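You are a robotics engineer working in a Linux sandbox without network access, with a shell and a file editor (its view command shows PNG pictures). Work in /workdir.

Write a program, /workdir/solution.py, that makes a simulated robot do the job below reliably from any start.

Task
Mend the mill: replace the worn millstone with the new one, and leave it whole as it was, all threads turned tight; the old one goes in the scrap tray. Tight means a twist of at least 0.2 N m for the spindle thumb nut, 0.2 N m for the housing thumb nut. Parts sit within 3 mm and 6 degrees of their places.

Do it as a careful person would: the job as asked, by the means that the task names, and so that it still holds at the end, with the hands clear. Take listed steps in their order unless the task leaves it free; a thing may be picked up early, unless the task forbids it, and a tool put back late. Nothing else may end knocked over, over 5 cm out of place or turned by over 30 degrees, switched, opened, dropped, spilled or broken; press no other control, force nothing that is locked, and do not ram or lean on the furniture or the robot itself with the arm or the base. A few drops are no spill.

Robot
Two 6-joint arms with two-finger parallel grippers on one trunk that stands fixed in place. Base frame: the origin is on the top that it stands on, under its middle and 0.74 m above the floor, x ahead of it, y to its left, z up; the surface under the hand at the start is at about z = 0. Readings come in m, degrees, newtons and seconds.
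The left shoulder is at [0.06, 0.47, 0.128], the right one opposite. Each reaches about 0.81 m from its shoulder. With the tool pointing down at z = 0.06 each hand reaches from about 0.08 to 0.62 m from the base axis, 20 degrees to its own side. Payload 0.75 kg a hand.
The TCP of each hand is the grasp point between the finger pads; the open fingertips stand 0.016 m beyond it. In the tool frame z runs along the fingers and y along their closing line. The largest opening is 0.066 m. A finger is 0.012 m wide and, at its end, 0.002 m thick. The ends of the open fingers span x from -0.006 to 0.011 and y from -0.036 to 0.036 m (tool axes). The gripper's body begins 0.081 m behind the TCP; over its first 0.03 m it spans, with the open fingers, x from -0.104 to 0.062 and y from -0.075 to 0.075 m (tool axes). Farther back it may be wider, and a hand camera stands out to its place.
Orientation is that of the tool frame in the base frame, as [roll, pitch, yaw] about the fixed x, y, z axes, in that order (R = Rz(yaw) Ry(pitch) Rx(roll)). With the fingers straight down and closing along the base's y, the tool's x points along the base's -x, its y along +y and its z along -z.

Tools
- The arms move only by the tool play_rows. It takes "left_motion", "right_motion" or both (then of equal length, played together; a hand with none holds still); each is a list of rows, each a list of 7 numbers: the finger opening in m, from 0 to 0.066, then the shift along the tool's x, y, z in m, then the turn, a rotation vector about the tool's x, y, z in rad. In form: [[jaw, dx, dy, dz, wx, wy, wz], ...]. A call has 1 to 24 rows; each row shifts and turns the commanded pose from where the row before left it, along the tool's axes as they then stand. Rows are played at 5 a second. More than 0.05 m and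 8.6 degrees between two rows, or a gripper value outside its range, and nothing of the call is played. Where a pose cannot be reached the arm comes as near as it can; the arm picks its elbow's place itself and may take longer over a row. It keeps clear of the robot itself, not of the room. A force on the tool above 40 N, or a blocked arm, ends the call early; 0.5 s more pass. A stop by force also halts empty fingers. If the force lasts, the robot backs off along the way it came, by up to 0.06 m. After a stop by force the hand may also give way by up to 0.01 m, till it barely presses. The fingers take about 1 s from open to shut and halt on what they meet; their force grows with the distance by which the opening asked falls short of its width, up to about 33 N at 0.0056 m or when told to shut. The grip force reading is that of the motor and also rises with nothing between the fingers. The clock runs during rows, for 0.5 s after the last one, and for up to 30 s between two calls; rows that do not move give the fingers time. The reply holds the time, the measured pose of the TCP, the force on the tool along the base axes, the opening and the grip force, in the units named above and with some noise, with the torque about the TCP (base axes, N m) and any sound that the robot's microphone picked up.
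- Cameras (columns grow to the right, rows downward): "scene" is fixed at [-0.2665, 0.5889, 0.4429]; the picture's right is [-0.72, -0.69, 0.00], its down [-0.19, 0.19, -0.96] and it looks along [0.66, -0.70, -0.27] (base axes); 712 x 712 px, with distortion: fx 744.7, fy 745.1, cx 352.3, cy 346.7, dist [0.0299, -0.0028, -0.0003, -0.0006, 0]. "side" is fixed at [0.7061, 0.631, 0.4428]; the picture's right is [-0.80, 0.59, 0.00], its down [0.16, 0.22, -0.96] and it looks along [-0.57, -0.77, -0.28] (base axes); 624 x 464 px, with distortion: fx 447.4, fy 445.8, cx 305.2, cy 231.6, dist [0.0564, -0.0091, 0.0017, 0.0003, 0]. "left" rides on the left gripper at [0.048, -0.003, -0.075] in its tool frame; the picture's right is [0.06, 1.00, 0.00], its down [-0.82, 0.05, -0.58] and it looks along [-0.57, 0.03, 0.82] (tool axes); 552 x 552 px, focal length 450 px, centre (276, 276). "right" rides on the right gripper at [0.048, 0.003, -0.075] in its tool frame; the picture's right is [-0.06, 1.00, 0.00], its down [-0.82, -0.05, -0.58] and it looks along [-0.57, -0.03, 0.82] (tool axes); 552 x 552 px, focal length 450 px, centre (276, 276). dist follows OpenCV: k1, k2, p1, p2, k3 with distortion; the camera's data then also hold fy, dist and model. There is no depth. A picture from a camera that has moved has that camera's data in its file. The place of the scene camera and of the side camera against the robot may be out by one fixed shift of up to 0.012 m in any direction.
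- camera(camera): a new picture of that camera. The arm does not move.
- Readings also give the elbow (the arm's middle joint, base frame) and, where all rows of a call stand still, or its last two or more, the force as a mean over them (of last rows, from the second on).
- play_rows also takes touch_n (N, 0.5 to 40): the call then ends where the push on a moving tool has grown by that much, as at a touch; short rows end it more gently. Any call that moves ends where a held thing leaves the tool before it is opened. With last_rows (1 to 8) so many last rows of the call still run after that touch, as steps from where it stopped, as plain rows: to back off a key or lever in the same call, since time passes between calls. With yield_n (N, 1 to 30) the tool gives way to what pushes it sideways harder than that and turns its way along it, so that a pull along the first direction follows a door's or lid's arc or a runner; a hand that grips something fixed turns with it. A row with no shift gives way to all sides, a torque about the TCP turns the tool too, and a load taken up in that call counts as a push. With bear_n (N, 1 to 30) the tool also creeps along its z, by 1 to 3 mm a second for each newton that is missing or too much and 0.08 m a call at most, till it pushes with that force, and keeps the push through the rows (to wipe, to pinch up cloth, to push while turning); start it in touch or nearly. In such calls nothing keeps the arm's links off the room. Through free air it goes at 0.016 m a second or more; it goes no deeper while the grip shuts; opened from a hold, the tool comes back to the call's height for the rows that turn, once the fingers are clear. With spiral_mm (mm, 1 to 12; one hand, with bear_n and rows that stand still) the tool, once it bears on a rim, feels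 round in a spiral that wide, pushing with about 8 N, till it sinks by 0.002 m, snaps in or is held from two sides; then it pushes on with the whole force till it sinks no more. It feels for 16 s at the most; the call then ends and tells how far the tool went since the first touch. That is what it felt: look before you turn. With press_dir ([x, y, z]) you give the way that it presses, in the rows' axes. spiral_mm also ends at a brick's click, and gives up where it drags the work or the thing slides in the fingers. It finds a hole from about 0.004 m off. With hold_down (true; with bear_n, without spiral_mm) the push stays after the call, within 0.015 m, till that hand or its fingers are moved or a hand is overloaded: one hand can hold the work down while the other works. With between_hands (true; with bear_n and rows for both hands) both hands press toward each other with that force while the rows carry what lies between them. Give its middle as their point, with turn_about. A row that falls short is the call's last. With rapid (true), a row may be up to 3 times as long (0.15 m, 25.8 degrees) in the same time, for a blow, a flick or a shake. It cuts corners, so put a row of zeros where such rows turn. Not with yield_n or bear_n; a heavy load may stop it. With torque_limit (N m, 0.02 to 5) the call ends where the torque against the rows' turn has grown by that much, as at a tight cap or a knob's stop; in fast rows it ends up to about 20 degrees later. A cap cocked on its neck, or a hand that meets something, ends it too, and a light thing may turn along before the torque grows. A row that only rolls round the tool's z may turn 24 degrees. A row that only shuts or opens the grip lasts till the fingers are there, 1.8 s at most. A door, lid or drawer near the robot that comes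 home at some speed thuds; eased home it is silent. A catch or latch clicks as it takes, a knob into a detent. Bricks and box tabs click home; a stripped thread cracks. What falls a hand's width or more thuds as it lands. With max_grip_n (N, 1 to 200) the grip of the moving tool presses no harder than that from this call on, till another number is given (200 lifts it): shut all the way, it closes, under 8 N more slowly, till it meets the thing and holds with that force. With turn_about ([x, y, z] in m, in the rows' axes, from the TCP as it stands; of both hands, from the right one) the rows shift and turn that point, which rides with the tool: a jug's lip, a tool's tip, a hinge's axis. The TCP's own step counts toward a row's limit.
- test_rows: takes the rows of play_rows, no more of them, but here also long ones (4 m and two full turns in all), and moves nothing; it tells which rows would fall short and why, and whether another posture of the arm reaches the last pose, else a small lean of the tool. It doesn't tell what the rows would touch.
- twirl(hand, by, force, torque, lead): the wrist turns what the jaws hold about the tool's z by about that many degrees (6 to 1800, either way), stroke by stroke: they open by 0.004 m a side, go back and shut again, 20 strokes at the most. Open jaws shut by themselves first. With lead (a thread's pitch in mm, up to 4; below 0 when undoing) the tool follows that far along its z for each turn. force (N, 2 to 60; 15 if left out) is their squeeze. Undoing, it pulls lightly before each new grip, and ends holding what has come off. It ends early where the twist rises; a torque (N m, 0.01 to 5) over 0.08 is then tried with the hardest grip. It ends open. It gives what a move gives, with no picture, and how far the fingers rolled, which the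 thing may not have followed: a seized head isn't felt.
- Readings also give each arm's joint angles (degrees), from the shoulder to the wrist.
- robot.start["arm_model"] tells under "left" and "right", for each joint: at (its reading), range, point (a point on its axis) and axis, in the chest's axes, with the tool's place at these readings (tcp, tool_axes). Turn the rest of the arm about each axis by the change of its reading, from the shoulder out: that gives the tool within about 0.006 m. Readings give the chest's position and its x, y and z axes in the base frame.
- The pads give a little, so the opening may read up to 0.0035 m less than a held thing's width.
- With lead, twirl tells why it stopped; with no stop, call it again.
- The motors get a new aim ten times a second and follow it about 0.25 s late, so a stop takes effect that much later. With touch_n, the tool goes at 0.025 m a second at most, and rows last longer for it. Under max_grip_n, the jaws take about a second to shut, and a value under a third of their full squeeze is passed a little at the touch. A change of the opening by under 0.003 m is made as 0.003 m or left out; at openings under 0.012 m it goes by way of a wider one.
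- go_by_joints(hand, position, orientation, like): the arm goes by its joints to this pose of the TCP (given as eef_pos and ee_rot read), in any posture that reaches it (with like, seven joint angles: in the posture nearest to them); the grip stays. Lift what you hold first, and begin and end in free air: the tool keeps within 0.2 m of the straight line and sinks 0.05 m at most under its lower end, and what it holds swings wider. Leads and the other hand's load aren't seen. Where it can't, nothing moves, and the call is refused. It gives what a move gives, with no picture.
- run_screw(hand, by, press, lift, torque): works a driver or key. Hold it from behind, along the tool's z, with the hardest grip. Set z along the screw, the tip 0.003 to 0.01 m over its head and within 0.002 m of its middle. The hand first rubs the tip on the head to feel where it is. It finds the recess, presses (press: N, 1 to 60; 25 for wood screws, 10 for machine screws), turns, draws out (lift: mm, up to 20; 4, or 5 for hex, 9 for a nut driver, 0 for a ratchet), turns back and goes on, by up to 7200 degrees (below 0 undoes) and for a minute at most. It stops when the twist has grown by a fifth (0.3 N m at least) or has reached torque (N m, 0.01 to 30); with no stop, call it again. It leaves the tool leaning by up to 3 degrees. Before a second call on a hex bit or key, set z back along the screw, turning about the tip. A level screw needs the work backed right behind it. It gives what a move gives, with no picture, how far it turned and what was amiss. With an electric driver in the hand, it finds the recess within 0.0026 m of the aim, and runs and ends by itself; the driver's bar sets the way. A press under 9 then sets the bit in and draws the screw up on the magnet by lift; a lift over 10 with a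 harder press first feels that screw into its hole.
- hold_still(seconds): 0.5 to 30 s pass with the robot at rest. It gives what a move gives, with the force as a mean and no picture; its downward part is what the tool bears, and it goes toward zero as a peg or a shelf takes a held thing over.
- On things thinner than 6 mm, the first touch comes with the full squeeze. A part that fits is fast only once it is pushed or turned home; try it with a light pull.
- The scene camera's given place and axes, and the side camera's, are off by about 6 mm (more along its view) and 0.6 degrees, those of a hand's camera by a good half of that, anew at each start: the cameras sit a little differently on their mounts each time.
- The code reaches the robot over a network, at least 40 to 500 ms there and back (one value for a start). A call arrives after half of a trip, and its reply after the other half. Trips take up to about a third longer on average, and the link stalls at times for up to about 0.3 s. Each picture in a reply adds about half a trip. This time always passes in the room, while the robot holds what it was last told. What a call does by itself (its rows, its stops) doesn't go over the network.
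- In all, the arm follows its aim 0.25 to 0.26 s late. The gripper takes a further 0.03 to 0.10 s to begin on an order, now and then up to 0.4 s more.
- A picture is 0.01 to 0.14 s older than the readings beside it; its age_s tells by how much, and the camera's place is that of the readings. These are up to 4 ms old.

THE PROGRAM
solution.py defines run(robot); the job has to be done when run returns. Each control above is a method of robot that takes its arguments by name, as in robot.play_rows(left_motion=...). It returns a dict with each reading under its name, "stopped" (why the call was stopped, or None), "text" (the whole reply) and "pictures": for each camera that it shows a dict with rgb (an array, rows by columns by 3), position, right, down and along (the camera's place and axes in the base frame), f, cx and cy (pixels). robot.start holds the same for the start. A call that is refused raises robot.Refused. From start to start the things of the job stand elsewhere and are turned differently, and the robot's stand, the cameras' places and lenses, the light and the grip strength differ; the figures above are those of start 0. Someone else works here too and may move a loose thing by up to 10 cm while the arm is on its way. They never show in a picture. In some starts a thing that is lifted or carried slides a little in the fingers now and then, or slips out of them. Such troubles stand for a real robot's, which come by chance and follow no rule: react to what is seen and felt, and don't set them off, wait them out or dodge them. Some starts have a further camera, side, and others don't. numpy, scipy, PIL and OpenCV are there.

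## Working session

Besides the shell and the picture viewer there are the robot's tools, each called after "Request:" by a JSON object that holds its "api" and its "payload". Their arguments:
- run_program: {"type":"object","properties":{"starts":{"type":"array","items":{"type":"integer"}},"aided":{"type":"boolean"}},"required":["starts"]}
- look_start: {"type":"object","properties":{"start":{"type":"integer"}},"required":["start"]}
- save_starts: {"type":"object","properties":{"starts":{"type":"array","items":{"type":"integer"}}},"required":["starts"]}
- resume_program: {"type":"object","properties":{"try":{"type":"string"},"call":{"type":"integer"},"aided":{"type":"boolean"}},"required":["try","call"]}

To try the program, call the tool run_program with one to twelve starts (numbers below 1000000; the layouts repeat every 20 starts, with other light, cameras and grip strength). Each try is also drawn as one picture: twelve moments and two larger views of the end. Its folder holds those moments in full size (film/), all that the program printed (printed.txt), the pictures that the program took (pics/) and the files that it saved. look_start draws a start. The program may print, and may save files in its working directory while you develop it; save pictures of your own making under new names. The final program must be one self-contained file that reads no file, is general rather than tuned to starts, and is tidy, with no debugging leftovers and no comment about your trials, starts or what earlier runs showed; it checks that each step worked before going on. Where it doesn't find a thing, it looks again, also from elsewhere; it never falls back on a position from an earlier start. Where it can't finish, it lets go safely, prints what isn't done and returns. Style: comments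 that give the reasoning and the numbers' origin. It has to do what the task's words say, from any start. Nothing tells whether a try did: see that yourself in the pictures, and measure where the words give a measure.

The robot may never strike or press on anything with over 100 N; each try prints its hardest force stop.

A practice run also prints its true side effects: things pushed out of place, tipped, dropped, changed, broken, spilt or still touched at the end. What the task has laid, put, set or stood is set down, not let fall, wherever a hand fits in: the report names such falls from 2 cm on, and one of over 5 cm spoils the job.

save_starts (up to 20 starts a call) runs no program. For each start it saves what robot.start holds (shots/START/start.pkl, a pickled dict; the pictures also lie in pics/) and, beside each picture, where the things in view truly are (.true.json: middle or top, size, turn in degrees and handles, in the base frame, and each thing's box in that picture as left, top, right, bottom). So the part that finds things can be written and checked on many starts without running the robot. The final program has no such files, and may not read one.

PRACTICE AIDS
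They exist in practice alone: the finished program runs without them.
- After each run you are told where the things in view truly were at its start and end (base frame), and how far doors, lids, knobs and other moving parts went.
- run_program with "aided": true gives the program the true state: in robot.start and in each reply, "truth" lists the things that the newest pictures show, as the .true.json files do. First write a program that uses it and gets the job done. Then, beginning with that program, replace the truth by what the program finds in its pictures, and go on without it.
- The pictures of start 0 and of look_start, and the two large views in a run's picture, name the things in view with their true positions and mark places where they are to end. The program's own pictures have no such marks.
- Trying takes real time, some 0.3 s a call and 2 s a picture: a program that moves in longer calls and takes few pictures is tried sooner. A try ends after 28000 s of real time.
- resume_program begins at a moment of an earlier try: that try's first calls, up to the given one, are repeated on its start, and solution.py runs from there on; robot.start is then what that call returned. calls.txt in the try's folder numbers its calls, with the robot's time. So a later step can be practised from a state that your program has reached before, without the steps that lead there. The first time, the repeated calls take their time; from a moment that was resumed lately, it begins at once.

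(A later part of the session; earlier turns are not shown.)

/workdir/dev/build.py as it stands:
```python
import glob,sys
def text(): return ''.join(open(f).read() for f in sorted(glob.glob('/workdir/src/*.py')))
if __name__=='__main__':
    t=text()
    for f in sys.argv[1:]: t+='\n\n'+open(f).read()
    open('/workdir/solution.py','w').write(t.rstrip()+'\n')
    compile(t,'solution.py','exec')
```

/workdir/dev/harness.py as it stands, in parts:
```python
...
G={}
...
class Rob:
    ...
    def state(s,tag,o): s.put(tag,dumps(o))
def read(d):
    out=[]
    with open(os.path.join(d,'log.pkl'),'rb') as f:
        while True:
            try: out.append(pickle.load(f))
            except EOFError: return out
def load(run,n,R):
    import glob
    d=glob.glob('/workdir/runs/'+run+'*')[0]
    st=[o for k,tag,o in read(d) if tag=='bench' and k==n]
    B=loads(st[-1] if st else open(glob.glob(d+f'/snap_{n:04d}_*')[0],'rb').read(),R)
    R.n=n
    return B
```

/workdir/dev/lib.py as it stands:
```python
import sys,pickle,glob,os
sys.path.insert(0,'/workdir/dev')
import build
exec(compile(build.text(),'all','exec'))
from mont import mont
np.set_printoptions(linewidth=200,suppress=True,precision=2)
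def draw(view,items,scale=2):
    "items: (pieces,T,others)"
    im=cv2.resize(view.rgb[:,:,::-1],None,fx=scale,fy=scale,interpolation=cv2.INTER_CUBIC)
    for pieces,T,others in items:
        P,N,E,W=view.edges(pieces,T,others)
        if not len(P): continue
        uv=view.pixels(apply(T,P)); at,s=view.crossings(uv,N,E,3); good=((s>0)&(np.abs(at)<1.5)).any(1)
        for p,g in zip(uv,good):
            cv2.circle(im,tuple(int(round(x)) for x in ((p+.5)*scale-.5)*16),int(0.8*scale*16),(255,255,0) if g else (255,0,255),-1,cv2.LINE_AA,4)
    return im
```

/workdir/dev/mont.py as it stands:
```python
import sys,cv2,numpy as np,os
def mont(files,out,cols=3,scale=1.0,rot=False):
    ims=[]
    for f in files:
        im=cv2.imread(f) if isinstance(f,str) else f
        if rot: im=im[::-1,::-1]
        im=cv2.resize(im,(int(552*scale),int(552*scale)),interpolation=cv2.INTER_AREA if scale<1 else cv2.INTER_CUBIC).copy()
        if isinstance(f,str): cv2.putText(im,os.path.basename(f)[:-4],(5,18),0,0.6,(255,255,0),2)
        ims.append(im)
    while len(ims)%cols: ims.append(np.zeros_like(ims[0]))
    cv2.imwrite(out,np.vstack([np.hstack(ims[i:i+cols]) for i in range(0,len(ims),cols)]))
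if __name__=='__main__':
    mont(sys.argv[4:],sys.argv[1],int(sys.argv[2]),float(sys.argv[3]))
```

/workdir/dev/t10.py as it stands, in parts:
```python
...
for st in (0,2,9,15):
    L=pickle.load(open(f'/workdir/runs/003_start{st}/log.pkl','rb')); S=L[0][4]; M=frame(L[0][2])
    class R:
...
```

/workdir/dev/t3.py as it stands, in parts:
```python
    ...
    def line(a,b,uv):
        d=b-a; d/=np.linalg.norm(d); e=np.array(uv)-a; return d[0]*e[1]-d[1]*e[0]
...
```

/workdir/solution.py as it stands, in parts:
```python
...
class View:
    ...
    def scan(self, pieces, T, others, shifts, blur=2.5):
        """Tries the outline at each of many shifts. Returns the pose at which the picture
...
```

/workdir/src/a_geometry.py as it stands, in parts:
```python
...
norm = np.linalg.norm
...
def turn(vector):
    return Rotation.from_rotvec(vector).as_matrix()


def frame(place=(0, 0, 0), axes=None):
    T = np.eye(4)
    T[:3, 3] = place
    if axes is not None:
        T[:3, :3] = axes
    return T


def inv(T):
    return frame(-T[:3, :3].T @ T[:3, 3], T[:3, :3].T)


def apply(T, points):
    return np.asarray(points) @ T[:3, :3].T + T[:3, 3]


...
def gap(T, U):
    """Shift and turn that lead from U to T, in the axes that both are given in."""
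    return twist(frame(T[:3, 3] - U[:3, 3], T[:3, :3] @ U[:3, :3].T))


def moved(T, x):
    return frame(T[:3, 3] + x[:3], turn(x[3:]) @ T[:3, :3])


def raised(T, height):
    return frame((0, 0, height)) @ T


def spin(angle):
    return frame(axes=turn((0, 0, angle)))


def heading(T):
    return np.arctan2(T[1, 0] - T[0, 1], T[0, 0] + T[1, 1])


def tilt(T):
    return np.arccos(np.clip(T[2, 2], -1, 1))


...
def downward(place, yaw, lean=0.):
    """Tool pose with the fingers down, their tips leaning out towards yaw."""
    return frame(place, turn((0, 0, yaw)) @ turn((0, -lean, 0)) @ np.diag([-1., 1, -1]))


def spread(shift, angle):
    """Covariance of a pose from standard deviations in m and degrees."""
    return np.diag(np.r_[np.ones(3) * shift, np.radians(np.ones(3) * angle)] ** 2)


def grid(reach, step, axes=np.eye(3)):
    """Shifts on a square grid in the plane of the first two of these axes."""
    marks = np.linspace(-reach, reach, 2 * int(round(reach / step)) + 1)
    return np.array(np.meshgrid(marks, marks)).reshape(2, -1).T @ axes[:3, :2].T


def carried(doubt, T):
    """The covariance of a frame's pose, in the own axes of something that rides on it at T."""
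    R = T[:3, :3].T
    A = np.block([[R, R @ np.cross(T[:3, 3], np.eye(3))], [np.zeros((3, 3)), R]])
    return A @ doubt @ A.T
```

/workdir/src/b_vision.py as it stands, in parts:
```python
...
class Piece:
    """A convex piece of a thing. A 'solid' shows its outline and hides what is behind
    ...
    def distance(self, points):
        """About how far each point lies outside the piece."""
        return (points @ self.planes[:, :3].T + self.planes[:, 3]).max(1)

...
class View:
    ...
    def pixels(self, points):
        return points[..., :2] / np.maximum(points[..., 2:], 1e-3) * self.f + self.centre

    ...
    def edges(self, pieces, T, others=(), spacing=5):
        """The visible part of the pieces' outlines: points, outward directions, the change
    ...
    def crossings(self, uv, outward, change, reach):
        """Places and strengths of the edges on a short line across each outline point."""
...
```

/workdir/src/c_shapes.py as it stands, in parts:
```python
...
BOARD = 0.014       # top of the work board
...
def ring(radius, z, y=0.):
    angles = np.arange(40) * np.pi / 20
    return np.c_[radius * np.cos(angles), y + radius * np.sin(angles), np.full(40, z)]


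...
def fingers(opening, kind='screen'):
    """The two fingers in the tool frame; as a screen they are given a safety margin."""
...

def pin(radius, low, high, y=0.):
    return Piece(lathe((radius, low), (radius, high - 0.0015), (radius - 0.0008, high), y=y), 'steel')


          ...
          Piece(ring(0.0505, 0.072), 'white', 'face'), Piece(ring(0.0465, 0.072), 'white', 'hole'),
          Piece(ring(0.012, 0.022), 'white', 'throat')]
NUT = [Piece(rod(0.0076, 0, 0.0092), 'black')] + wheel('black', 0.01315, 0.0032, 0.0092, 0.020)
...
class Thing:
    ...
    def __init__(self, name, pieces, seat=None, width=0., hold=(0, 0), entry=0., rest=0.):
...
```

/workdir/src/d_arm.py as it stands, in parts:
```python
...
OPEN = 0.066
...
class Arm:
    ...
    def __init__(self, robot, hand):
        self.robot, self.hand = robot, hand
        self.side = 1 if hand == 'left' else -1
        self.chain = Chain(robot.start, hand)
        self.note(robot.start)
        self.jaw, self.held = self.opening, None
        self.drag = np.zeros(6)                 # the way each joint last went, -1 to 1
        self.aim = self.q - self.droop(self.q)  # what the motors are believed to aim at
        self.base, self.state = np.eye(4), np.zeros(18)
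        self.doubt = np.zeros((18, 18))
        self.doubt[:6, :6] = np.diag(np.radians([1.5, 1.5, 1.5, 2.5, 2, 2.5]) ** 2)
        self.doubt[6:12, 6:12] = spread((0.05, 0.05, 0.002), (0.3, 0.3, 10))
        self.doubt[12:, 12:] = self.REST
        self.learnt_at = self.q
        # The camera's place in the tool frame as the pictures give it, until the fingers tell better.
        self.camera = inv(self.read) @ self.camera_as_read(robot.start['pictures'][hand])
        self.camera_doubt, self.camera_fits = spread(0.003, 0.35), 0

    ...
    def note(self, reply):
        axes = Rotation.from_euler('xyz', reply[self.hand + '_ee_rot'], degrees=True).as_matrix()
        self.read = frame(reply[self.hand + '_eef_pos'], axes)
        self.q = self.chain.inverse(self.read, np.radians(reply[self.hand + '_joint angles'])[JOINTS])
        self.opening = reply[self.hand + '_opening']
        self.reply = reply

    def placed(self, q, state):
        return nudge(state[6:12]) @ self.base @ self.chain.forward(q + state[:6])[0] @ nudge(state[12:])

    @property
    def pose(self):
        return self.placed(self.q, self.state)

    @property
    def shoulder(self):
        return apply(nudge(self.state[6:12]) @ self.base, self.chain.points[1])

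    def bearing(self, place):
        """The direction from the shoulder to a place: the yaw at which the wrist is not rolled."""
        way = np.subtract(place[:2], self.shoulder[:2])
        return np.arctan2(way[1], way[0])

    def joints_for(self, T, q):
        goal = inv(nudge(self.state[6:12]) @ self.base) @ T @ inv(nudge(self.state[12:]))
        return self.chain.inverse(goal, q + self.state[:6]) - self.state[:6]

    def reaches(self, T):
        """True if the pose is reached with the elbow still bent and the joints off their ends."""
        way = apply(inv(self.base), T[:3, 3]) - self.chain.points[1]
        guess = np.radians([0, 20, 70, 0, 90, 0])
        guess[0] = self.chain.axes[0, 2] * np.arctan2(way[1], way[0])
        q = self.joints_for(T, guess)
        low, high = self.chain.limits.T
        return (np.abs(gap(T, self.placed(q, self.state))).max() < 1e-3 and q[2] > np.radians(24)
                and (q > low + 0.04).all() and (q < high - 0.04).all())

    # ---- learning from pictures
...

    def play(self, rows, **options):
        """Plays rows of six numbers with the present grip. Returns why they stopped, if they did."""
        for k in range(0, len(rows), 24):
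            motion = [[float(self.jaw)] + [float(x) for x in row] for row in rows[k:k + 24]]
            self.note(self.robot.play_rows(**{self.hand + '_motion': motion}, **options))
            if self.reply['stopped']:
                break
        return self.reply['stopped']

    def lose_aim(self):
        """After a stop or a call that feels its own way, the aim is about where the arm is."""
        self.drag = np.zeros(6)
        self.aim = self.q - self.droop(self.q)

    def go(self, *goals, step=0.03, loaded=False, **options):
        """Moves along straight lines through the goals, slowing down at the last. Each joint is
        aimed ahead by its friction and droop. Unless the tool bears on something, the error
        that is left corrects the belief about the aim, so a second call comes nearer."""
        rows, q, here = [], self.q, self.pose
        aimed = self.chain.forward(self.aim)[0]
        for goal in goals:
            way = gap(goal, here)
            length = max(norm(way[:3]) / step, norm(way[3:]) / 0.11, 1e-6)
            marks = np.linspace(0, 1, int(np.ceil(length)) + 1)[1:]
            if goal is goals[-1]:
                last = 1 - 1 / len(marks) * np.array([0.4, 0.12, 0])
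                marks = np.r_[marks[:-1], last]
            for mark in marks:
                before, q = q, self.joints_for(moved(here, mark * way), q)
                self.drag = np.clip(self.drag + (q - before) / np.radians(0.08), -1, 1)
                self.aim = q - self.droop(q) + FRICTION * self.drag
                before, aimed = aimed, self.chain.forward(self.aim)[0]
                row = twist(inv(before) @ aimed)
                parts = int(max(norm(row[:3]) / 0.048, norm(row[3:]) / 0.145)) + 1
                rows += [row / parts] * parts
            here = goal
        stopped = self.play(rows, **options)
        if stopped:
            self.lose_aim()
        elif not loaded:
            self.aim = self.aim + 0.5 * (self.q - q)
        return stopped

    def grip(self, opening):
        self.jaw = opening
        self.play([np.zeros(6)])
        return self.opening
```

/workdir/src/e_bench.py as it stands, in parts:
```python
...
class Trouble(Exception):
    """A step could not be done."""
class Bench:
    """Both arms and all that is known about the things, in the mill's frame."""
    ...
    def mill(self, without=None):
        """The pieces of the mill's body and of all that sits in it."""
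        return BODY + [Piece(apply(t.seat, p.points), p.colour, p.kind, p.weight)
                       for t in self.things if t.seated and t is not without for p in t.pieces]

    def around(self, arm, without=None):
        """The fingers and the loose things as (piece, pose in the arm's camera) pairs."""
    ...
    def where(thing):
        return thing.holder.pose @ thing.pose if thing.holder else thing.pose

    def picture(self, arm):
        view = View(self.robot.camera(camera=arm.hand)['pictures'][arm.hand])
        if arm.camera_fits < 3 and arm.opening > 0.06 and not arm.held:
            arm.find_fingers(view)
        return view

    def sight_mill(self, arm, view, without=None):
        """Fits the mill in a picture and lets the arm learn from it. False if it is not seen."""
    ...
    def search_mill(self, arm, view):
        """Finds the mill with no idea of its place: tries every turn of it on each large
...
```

View /workdir/dev/m.png

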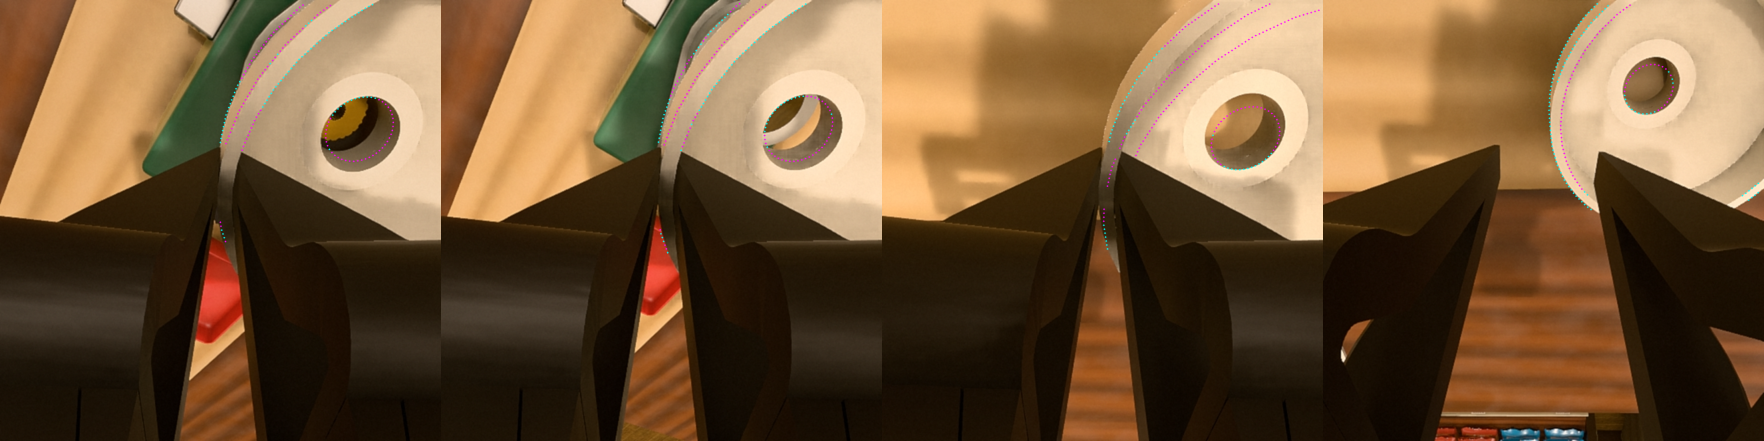

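```bash
cd /workdir/dev; cat > t12.py <<'E'
from lib import *
import time
V=[]
for st in (0,2,9,15):
    L=pickle.load(open(f'/workdir/runs/003_start{st}/log.pkl','rb')); S=L[0][4]
    class R:
        start=S
        def camera(camera): return R.pic
    B=Bench(R)
    for a in B.arms:
        first=True
        for i,(k,hh,p,Rm,r) in enumerate(L):
            if k!='pic' or hh!=a.hand: continue
            a.note(L[i-1][4]); R.pic=r; v=B.picture(a)
            ok=B.search_mill(a,v) if first else B.sight_mill(a,v); first=False
            C=a.pose@a.camera
            if ok and norm(C[:2,3])<0.75*(C[2,3]-0.175): V.append((v,inv(C)@B.funnel.seat,B.around(a)))
print(len(V))
def score(r,z,sign):
    t=[]
    for v,W,o in V:
        P,N,E,_=v.edges([Piece(ring(r,z),'white','throat')],W,o)
        if len(P)<10: continue
        at,s=v.crossings(v.pixels(apply(W,P)),N,E*sign,3); t.append((np.minimum(s,0.1)*np.exp(-at**2/2)).max(1).mean())
    return np.mean(t)
res={(r,z):score(r/1e3,z/1e3,1) for r in np.arange(11,14.1,0.5) for z in np.arange(22,34,1.)}
print(sorted(res.items(),key=lambda x:-x[1])[:4]); z=max(res,key=res.get)[1]
res={(r,zz):score(r/1e3,zz/1e3,-1) for r in np.arange(18,23,0.5) for zz in (z-1,z,z+1)}
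print(sorted(res.items(),key=lambda x:-x[1])[:4])
for sg in(1,-1):
  res={(r,zz):score(r/1e3,zz/1e3,sg) for r in (46,46.5) for zz in np.arange(48,56.)}
  print(sorted(res.items(),key=lambda x:-x[1])[:2])
E
python3 t12.py | sed 's/np.float64//g'
```

```text
59
[(((13.5), (22.0)), (0.08930467926141032)), (((14.0), (22.0)), (0.07193363342806176)), (((14.0), (23.0)), (0.056073420822857226)), (((13.5), (23.0)), (0.05605309842145137))]
[(((21.5), (22.0)), (0.012613593641058466)), (((22.0), (21.0)), (0.011452039114493913)), (((21.5), (21.0)), (0.010089215754376829)), (((21.0), (23.0)), (0.009707967553017068))]
[((46.5, (51.0)), (0.0020512341495301217)), ((46, (55.0)), (0.001836738145997823))]
[((46.5, (50.0)), (0.014562605659411929)), ((46, (51.0)), (0.013737256542018825))]
```

```bash
cd /workdir; python3 - <<'E'
p='src/c_shapes.py'; s=open(p).read()
s=s.replace("ring(0.012, 0.022)","ring(0.0136, 0.022)")
s=s.replace('''def pin(''','''def hand_points(opening):
    """Points on the fingers and on the underside of the gripper's body, for keeping clear."""
    points = [grid(1, 1 / 8) * (0.083, 0.075, 0) + (-0.021, 0, -0.081)]
    for finger in fingers(opening, 'solid'):
        tips, roots = finger.points[[0, 1, 4, 5]], finger.points[[2, 3, 6, 7]]
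        points += [tips + (roots - tips) * t for t in np.linspace(0, 1.5, 10)]
    return np.vstack(points)


def pin(''')
open(p,'w').write(s)

p='src/a_geometry.py'; s=open(p).read()
s=s.replace('''def tilt(T):''','''def facing(T):
    """The yaw of a tool pose, as downward takes it."""
    return np.arctan2(-T[0, 1], T[1, 1])


def tilt(T):''')
open(p,'w').write(s)

p='src/d_arm.py'; s=open(p).read()
a=s.index("    def play("); b=s.index("    def lose_aim")
s=s[:a]+'''    def play(self, rows, **options):
        """Plays rows of six numbers with the present grip. Returns why they stopped, if they did."""
        for k in range(0, len(rows), 24):
            motion = [[float(self.jaw)] + [float(x) for x in row] for row in rows[k:k + 24]]
            self.note(self.robot.play_rows(**{self.hand + '_motion': motion}, **options))
            if self.reply['stopped']:
                self.lose_aim()
                break
        return self.reply['stopped']

'''+s[b:]
s=s.replace('''        if stopped:
            self.lose_aim()
        elif not loaded:
''','''        if not stopped and not loaded:
''')
s=s.replace("""        self.note(robot.start)
""","""        self.wrist = np.sign(self.chain.axes[5] @ self.chain.tool[:3, 2])
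        self.note(robot.start)
""")
s=s.rstrip()+'''

    @property
    def rolled(self):
        """The wrist's roll in degrees, clockwise as seen from above."""
        return np.degrees(self.wrist * self.q[5])

    def roll(self, to, jaw=None, step=23.9, **options):
        """Sets the jaws, then turns the last joint alone to an angle in degrees."""
        angle = np.radians(to) - self.wrist * self.aim[5]
        count = int(abs(angle) / np.radians(step)) + 1
        rows = [(0, 0, 0, 0, 0, angle / count)] * count
        if jaw is not None:
            self.jaw, rows = jaw, [np.zeros(6)] + rows
        self.aim[5] += self.wrist * angle
        self.drag[5] = np.sign(self.wrist * angle)
        return self.play(rows, **options)


'''
open(p,'w').write(s)

p='src/e_bench.py'; s=open(p).read()
s=s.rstrip()+'''

    def sight_held(self, arm, view):
        """Finds how the thing lies in the fingers. It is expected as it was taken; if it is not
        there it has slid, which it can only do along the pads or round their closing line."""
        thing, tool = arm.held, inv(arm.camera)
        world = inv(arm.pose @ arm.camera)
        others = self.around(arm, thing) + [(p, world) for p in self.mill()]
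        loose = (0.003, 4) if thing.hold[0] else (0.0012, 1.5)
        fit = view.fit(thing.pieces, tool @ thing.taken, carried(spread(*loose), thing.taken),
                       others, reaches=(16, 8, 4, 3))
        if fit[2] < 0.6:
            along = grid(0.012, 0.001, tool[:3, [0, 2]])
            starts = [view.scan(thing.pieces, tool @ frame(axes=turn((0, angle, 0))) @ thing.taken,
                                others, along) for angle in np.radians(np.arange(-32, 33, 8))]
            doubt = carried(spread((0.005, 0.001, 0.005), (3, 8, 3)), thing.taken)
            other = max((view.fit(thing.pieces, T, doubt, others, reaches=(16, 8, 4, 3))
                         for T, _ in sorted(starts, key=lambda s: -s[1])[:3]), key=lambda f: f[2])
            if other[2] > max(fit[2] + 0.12, 0.45):
                fit, thing.taken = other, arm.camera @ other[0]
        if fit[2] > 0.35:
            thing.pose = arm.camera @ fit[0]
        return fit[2]

    def look(self, arm):
        view = self.picture(arm)
        view.held = self.sight_held(arm, view) if arm.held else None
        view.mill = self.sight_mill(arm, view)
        view.world, view.arm = inv(arm.pose @ arm.camera), arm
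        return view

    def sight(self, view, thing, guess, reach=0.012):
        """Looks for a thing standing within reach of a guess. Returns its pose and how well it fits."""
        others = self.around(view.arm, thing) + [(p, view.world) for p in self.mill(thing)]
        T = view.scan(thing.pieces, view.world @ guess, others, grid(reach, 0.001, view.world))[0]
        T, _, share, count = view.fit(thing.pieces, T, spread((0.005, 0.005, 0.001), (0.5, 0.5, 8)), others)
        return inv(view.world) @ T, share * (count > 25)

    # ---- keeping clear

    def clearance(self, points, without=None):
        """How near these points come to the mill or to a thing that lies about."""
        pairs = [(p, np.eye(4)) for p in self.mill(without)]
        pairs += [(p, t.pose) for t in self.things for p in t.pieces
                  if t is not without and not t.seated and not t.holder and t.pose is not None]
        return min(p.distance(apply(inv(T), points)).min() for p, T in pairs if p.planes is not None)

    def travel(self, arm, goal):
        """Goes up, across and down, no higher than it takes to clear everything by 15 mm."""
        points = hand_points(max(arm.opening, arm.jaw))
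        if arm.held:
            points = np.vstack([points, apply(arm.held.pose, arm.held.points[::3])])
        here = arm.pose
        for height in np.arange(max(here[2, 3], goal[2, 3]), 0.33, 0.01):
            begin, end = raised(here, height - here[2, 3]), raised(goal, height - goal[2, 3])
            way = gap(end, begin)
            marks = np.linspace(0, 1, int(norm(way[:3]) / 0.02 + norm(way[3:]) / 0.3) + 2)
            if all(self.clearance(apply(moved(begin, t * way), points)) > 0.015 for t in marks):
                break
        return arm.go(*[T for T in (begin, end) if min(norm(gap(T, U)[:3]) for U in (here, goal)) > 0.002], goal)

    def retire(self, arm):
        """Takes an arm out of the other's way, to its own side."""
        place = (-0.03, 0.36 * arm.side, 0.25)
        if norm(arm.pose[:3, 3] - place) > 0.03:
            self.travel(arm, downward(place, arm.bearing(place)))


'''
open(p,'w').write(s)
E
cat > src/f_job.py <<'E'
# ---------------------------------------------------------------- handling

STROKE = 165    # degrees to either side; the wrist's range ends at 175
TIGHT = 0.35    # N m


class Job(Bench):

    def grip_for(self, thing, pose, yaw, lean):
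        """The tool pose that takes a thing which stands at pose."""
        aside = thing.hold[0] * np.array([np.sin(yaw), -np.cos(yaw), 0])
        return downward(pose[:3, 3] + aside + (0, 0, thing.hold[1]), yaw, lean)

    def tool_for(self, arm, pose):
        """The tool pose that brings the held thing to pose; a round one may end turned."""
        thing = arm.held
        if thing.round:
            yaw = arm.bearing(pose[:3, 3])
            pose = pose @ spin(yaw - facing(pose @ inv(thing.pose)))
        return pose @ inv(thing.pose)

    def pick(self, arm, thing, yaw, lean=0.):
        arm.jaw = min(OPEN, thing.width + 0.03)
        tool = self.grip_for(thing, thing.pose, yaw, lean)
        above = 0.016 + thing.height - thing.hold[1] + 0.012
        self.travel(arm, raised(tool, above + 0.035))
        for height in (above, 0):
            view = self.look(arm)
            pose, share = self.sight(view, thing, thing.pose)
            if share < 0.5:
                raise Trouble('not seen')
            thing.pose = frame(pose[:3, 3]) @ spin(heading(pose))
            tool = self.grip_for(thing, thing.pose, yaw, lean)
            arm.go(raised(tool, height), step=0.012)
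        before = arm.pose
        arm.grip(0)
        thing.pose = thing.taken = inv(before) @ thing.pose
        if not thing.hold[0]:
            thing.pose[1, 3] -= apply(thing.pose, (0, 0, thing.hold[1]))[1]
        thing.holder, arm.held, thing.seated = arm, thing, False
        arm.go(raised(arm.pose, 0.02), step=0.01)

    def height(self, thing):
        return (self.where(thing) - thing.seat)[2, 3]

    def insert(self, arm, off=(0, 0)):
        thing = arm.held

        def over(height, aside=(0, 0)):
            return self.tool_for(arm, frame((*aside, height)) @ thing.seat)

        self.travel(arm, over(thing.entry + 0.04))
        self.look(arm)
        arm.go(over(thing.entry + 0.012), step=0.012)
        self.look(arm)
        places = grid(0.004, 0.0002)[:, :2]
        chance = np.exp(-0.5 * (places ** 2).sum(1) / 0.001 ** 2)
        catch = np.exp(-(np.linalg.norm(places[:, None] - places, axis=2) / 0.0011) ** 4)
        for attempt in range(12):
            aside = places[(catch @ chance).argmax()] + off
            arm.go(over(thing.entry + 0.004, aside), step=0.004)
            arm.go(over(thing.entry - 0.0045, aside), step=0.002, loaded=True)
            if self.height(thing) < thing.entry - 0.0025:
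                break
            landed = (self.where(thing) - thing.seat)[:2, 3] - off
            chance *= 1 - 0.9 * np.exp(-(norm(places - landed, axis=1) / 0.0011) ** 4)
        else:
            raise Trouble('no way in')
        while self.height(thing) > thing.rest + 0.001:
            before = self.height(thing)
            arm.go(raised(arm.pose, -min(0.01, before - thing.rest + 0.003)), step=0.003, loaded=True)
            if self.height(thing) > before - 0.001:
                break

    def release(self, arm):
        thing = arm.held
        pose = self.where(thing)
        arm.grip(min(OPEN, thing.width + 0.012))
        thing.pose, thing.holder, arm.held = pose, None, None


E
cat > dev/xd.py <<'E'
import sys,traceback
sys.path.insert(0,'/workdir/dev')
import harness
RB=[None]
def say(*a): RB[0].say(*a)
def err(T,U):
    d=gap(T,U); return np.r_[d[:3]*1e3,np.degrees(d[3:])]
def tr(key): return [(t['centre'],t['yaw'],t['tilt']) for t in RB[0].truth or [] if key and key in t['name']]
TN={'funnel':'funnel','housing nut':'housing thumb','housing':'stone housing','spindle nut':'spindle','worn stone':'worn','new stone':'new','scrap tray':'tray'}
def hook(cls,name,after):
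    f=getattr(cls,name)
    def g(self,*a,**k):
        before=self.pose if cls is Arm else None
        r=f(self,*a,**k); after(self,before,r,*a,**k); return r
    setattr(cls,name,g)
def _go(a,before,r,*G,**k):
    extra=''
    if a.held is not None and a.held.seat is not None:
        d=err(a.pose@a.held.pose,a.held.seat)
        if np.abs(d[:2]).max()<12: extra=f'vs seat {np.round(d[:3],1)}'
    say('go',a.hand[0],np.round(G[-1][:3,3]*1e3),'err',np.round(err(a.pose,G[-1]),1),'F',a.reply[a.hand+'_contact_force'],a.opening,'L' if k.get('loaded') else '',extra,r or '')
def _roll(a,before,r,to,**k):
    p=a.pose; say('roll',a.hand[0],to,k,'->',round(a.rolled,1),np.round(p[:3,3]*1e3,1),'F',a.reply[a.hand+'_contact_force'],'M',a.reply[a.hand+'_moment'],a.opening,a.reply[a.hand+'_finger_force'],r or '')
def _grip(a,before,r,o): say('grip',a.hand[0],o,r,a.reply[a.hand+'_finger_force'],np.round(err(a.pose,before),1))
hook(Arm,'go',_go); hook(Arm,'roll',_roll); hook(Arm,'grip',_grip)
_look=Bench.look
def look(B,a,*args,**k):
    p=a.pose; g=a.held.pose if a.held else None; t=a.held
    v=_look(B,a,*args,**k)
    say('look',a.hand[0],v.mill,np.round(err(a.pose,p),1),*((t.name,round(v.held,2),np.round(err(t.pose,g),1),'at',np.round(B.where(t)[:3,3]*1e3,1),'tilt',np.round(np.degrees(B.where(t)[:2,2]),1),tr(TN[t.name])) if t and t.pose is not None else ()))
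    RB[0].state('bench',B); return v
Bench.look=look
def _sight(B,_,r,view,thing,*a,**k): say('sight',thing.name,np.round(r[0][:3,3]*1e3,1),round(np.degrees(heading(r[0])),1),round(r[1],2),tr(TN[thing.name]))
hook(Bench,'sight',_sight)
def begin(robot):
    RB[0]=harness.Rob(robot,globals()); return RB[0]
def restore(run,n,R):
    O=harness.load(run,n,R); B=Job.__new__(Job)
    S=harness.read(glob_one('005_start0'))[0][2]
    class Fake: start=S
    Job.__init__(B,Fake); B.robot=R
    for k,v in O.__dict__.items():
        if isinstance(v,(np.ndarray,float,int,set)): setattr(B,k,v)
    m={id(o):t for o,t in zip(O.things,B.things)}
    for a,o in zip(B.arms,O.arms):
        a.__dict__.update(o.__dict__); a.held=m.get(id(o.held))
    for o in O.things:
        t=m[id(o)]; t.pose,t.seated=o.pose,o.seated; t.holder=getattr(B,o.holder.hand) if o.holder else None
        for k in('taken','tight','done'):
            if hasattr(o,k): setattr(t,k,getattr(o,k))
    return B
def glob_one(run):
    import glob; return glob.glob('/workdir/runs/'+run+'*')[0]
E
cat > dev/x4.py <<'E'
def upright(a,xy,z): return downward((*xy,z),facing(a.pose))
def screw(B,a,t,key):
    xy=t.seat[:2,3]
    B.release(a); t.pose=raised(t.seat,t.rest); z=t.seat[2,3]+t.rest+t.hold[1]-0.002
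    for k in range(9):
        a.roll(-165,jaw=0.036)
        if k==0 or norm(a.pose[:2,3]-xy)>0.0025: a.go(upright(a,xy,z if k==0 else a.pose[2,3]),step=0.01)
        if k==0: a.grip(0); a.go(raised(a.pose,-0.002),loaded=True)
        s=a.roll(165,jaw=0,torque_limit=0.25,step=23.9)
        B.picture(a); say('truth',tr(key),tr('base'))
        if s: break
    for lim in (0.3,0.45):
        a.roll(-60,jaw=0.036); s=a.roll(0,jaw=0,step=3,torque_limit=lim); B.picture(a); say('truth',tr(key),tr('base'))
    a.roll(0,jaw=0.04); t.seated=True; t.pose=t.seat; a.go(raised(a.pose,0.04)); B.look(a)
def run(robot):
    R=begin(robot)
    try:
        B=restore('008',208,R); a=B.left; o=B.right
        B.new.pose=frame((-0.136,0.126,BOARD)); B.tray.pose=frame((0.071,-0.229,BOARD))
        t=B.new; B.pick(a,t,a.bearing(t.pose[:3,3])); B.insert(a); B.release(a); t.seated=True; t.pose=t.seat; a.go(raised(a.pose,0.05)); B.look(a); say(tr('new'))
        t=B.spindle_nut; B.pick(a,t,a.bearing(t.pose[:3,3])); B.insert(a); B.look(a); screw(B,a,t,'spindle')
        t=B.housing; B.pick(a,t,heading(t.pose)-np.pi); t.pose=t.taken=t.pose@spin(np.pi); B.insert(a); B.release(a); t.seated=True; t.pose=t.seat; a.go(raised(a.pose,0.05)); B.look(a); say(tr('stone h'))
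        t=B.nuts[0]; B.pick(a,t,a.bearing(t.pose[:3,3])); B.insert(a); B.look(a); screw(B,a,t,'housing th')
        t=B.funnel; B.pick(a,t,a.bearing(t.pose[:3,3])); B.insert(a); B.release(a); t.seated=True; t.pose=t.seat; a.go(raised(a.pose,0.05)); B.look(a); say(tr('funnel'))
    except Exception: traceback.print_exc()
E
python3 dev/build.py dev/xd.py dev/x4.py
cd dev; cat > fake.py <<'E'
"A kinematic stand-in for catching plain bugs before a run: pictures are taken from a log."
import sys,os,pickle,importlib.util,numpy as np
sys.path.insert(0,'/workdir/dev'); import harness
os.makedirs('/tmp/fake',exist_ok=True); os.chdir('/tmp/fake')
g={'__name__':'sol'}; exec(compile(open('/workdir/solution.py').read(),'/workdir/solution.py','exec'),g)
L=harness.read(g['glob_one'](sys.argv[1])); n=int(sys.argv[2])
last=[o[1] for k,t,o in L if t=='play_rows' and k<=n][-1]; pic=[o[1] for k,t,o in L if t=='camera' and k<=n][-1]
class F:
    start=last; Refused=RuntimeError; n=0
    def play_rows(s,**k):
        s.n+=1
        if s.n>40: raise SystemExit
        return last
    def camera(s,camera): return {**pic,'pictures':{camera:list(pic['pictures'].values())[0]}}
g['run'](F()); print(open('log.txt').read()[:3000])
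E
python3 fake.py 008 208
```

```text
[209 497s r0] go l [-136.  126.   97.] err [  0.4  -1.  -17.1  -0.   -0.2   0.1] F [1.3, -0.4, 3.2] 0.066   
[210 497s r0] look l True [-0.1  0.  -0.1  0.   0.   0. ]
[210 497s r0] sight new stone [-136.4  125.5   14.9] 2.1 0.98 [([0.179, 0.191, 0.024], -160.0, 0)]
[211 497s r0] go l [-136.  125.   63.] err [ 0.8 -0.5 16.9  0.  -0.2  0.1] F [1.3, -0.4, 3.2] 0.066   
[212 497s r0] look l True [-0.  0. -0.  0.  0.  0.]
[212 497s r0] sight new stone [-136.5  125.5   14.9] 2.6 0.98 [([0.179, 0.191, 0.024], -160.0, 0)]
[213 497s r0] go l [-136.  126.   35.] err [ 0.8 -0.5 44.8  0.  -0.2  0.1] F [1.3, -0.4, 3.2] 0.066   
[214 497s r0] grip l 0 0.066 0.2 [0. 0. 0. 0. 0. 0.]
[215 497s r0] go l [-136.  125.  100.] err [  0.   0. -20.   0.   0.   0.] F [1.3, -0.4, 3.2] 0.066   
[216 497s r0] go l [  0.  -1. 240.] err [-135.9  125.8 -160.1   -0.     0.    -9.5] F [1.3, -0.4, 3.2] 0.066   
[217 497s r0] look l True [-0.  0. -0.  0.  0.  0.] new stone 0.98 [ 0.  -0.8 -0.   0.4  0.2  0. ] at [-136.5  125.5   14.9] tilt [ 0.4 -0.1] [([0.179, 0.191, 0.024], -160.0, 0)]
[218 497s r0] go l [  0.  -0. 212.] err [-136.1  125.4 -132.1    0.     0.4   -9.5] F [1.3, -0.4, 3.2] 0.066   
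[219 497s r1] look l True [-0.  0. -0. -0.  0.  0.] new stone 0.98 [0. 0. 0. 0. 0. 0.] at [-136.5  125.5   14.9] tilt [ 0.4 -0.1] [([0.179, 0.191, 0.024], -160.0, 0)]
[222 497s r1] go l [  0.  -0. 204.] err [-136.1  125.4 -124.1    0.     0.4   -9.5] F [1.3, -0.4, 3.2] 0.066   
[227 497s r1] go l [  0.  -0. 195.] err [-136.1  125.4 -115.6    0.     0.4   -9.5] F [1.3, -0.4, 3.2] 0.066 L  
[228 497s r1] grip l 0.066 0.066 0.2 [0. 0. 0. 0. 0. 0.]
[229 497s r1] go l [-136.  125.  130.] err [  0.   0. -50.   0.   0.   0.] F [1.3, -0.4, 3.2] 0.066   
[230 497s r1] look l True [-0.  0. -0. -0.  0.  0.]
[230 497s r1] [([0.179, 0.191, 0.024], -160.0, 0)]
[231 497s r1] go l [-41. 356.  93.] err [ -94.4 -231.   -13.5    0.1   -0.2  -54.3] F [1.3, -0.4, 3.2] 0.066   
[232 497s r1] look l True [-0.  0. -0. -0.  0.  0.]
[232 497s r1] sight spindle nut [-41.3 356.1  12.2] -117.7 0.0 [([0.275, 0.423, 0.023], -64.0, 0)]
Traceback (most recent call last):
  File "/workdir/solution.py", line 908, in run
    t=B.spindle_nut; B.pick(a,t,a.bearing(t.pose[:3,3])); B.insert(a); B.look(a); screw(B,a,t,'spindle')
                     ~~~~~~^^^^^^^^^^^^^^^^^^^^^^^^^^^^^
  File "/workdir/solution.py", line 780, in pick
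    raise Trouble('not seen')
sol.Trouble: not seen
```

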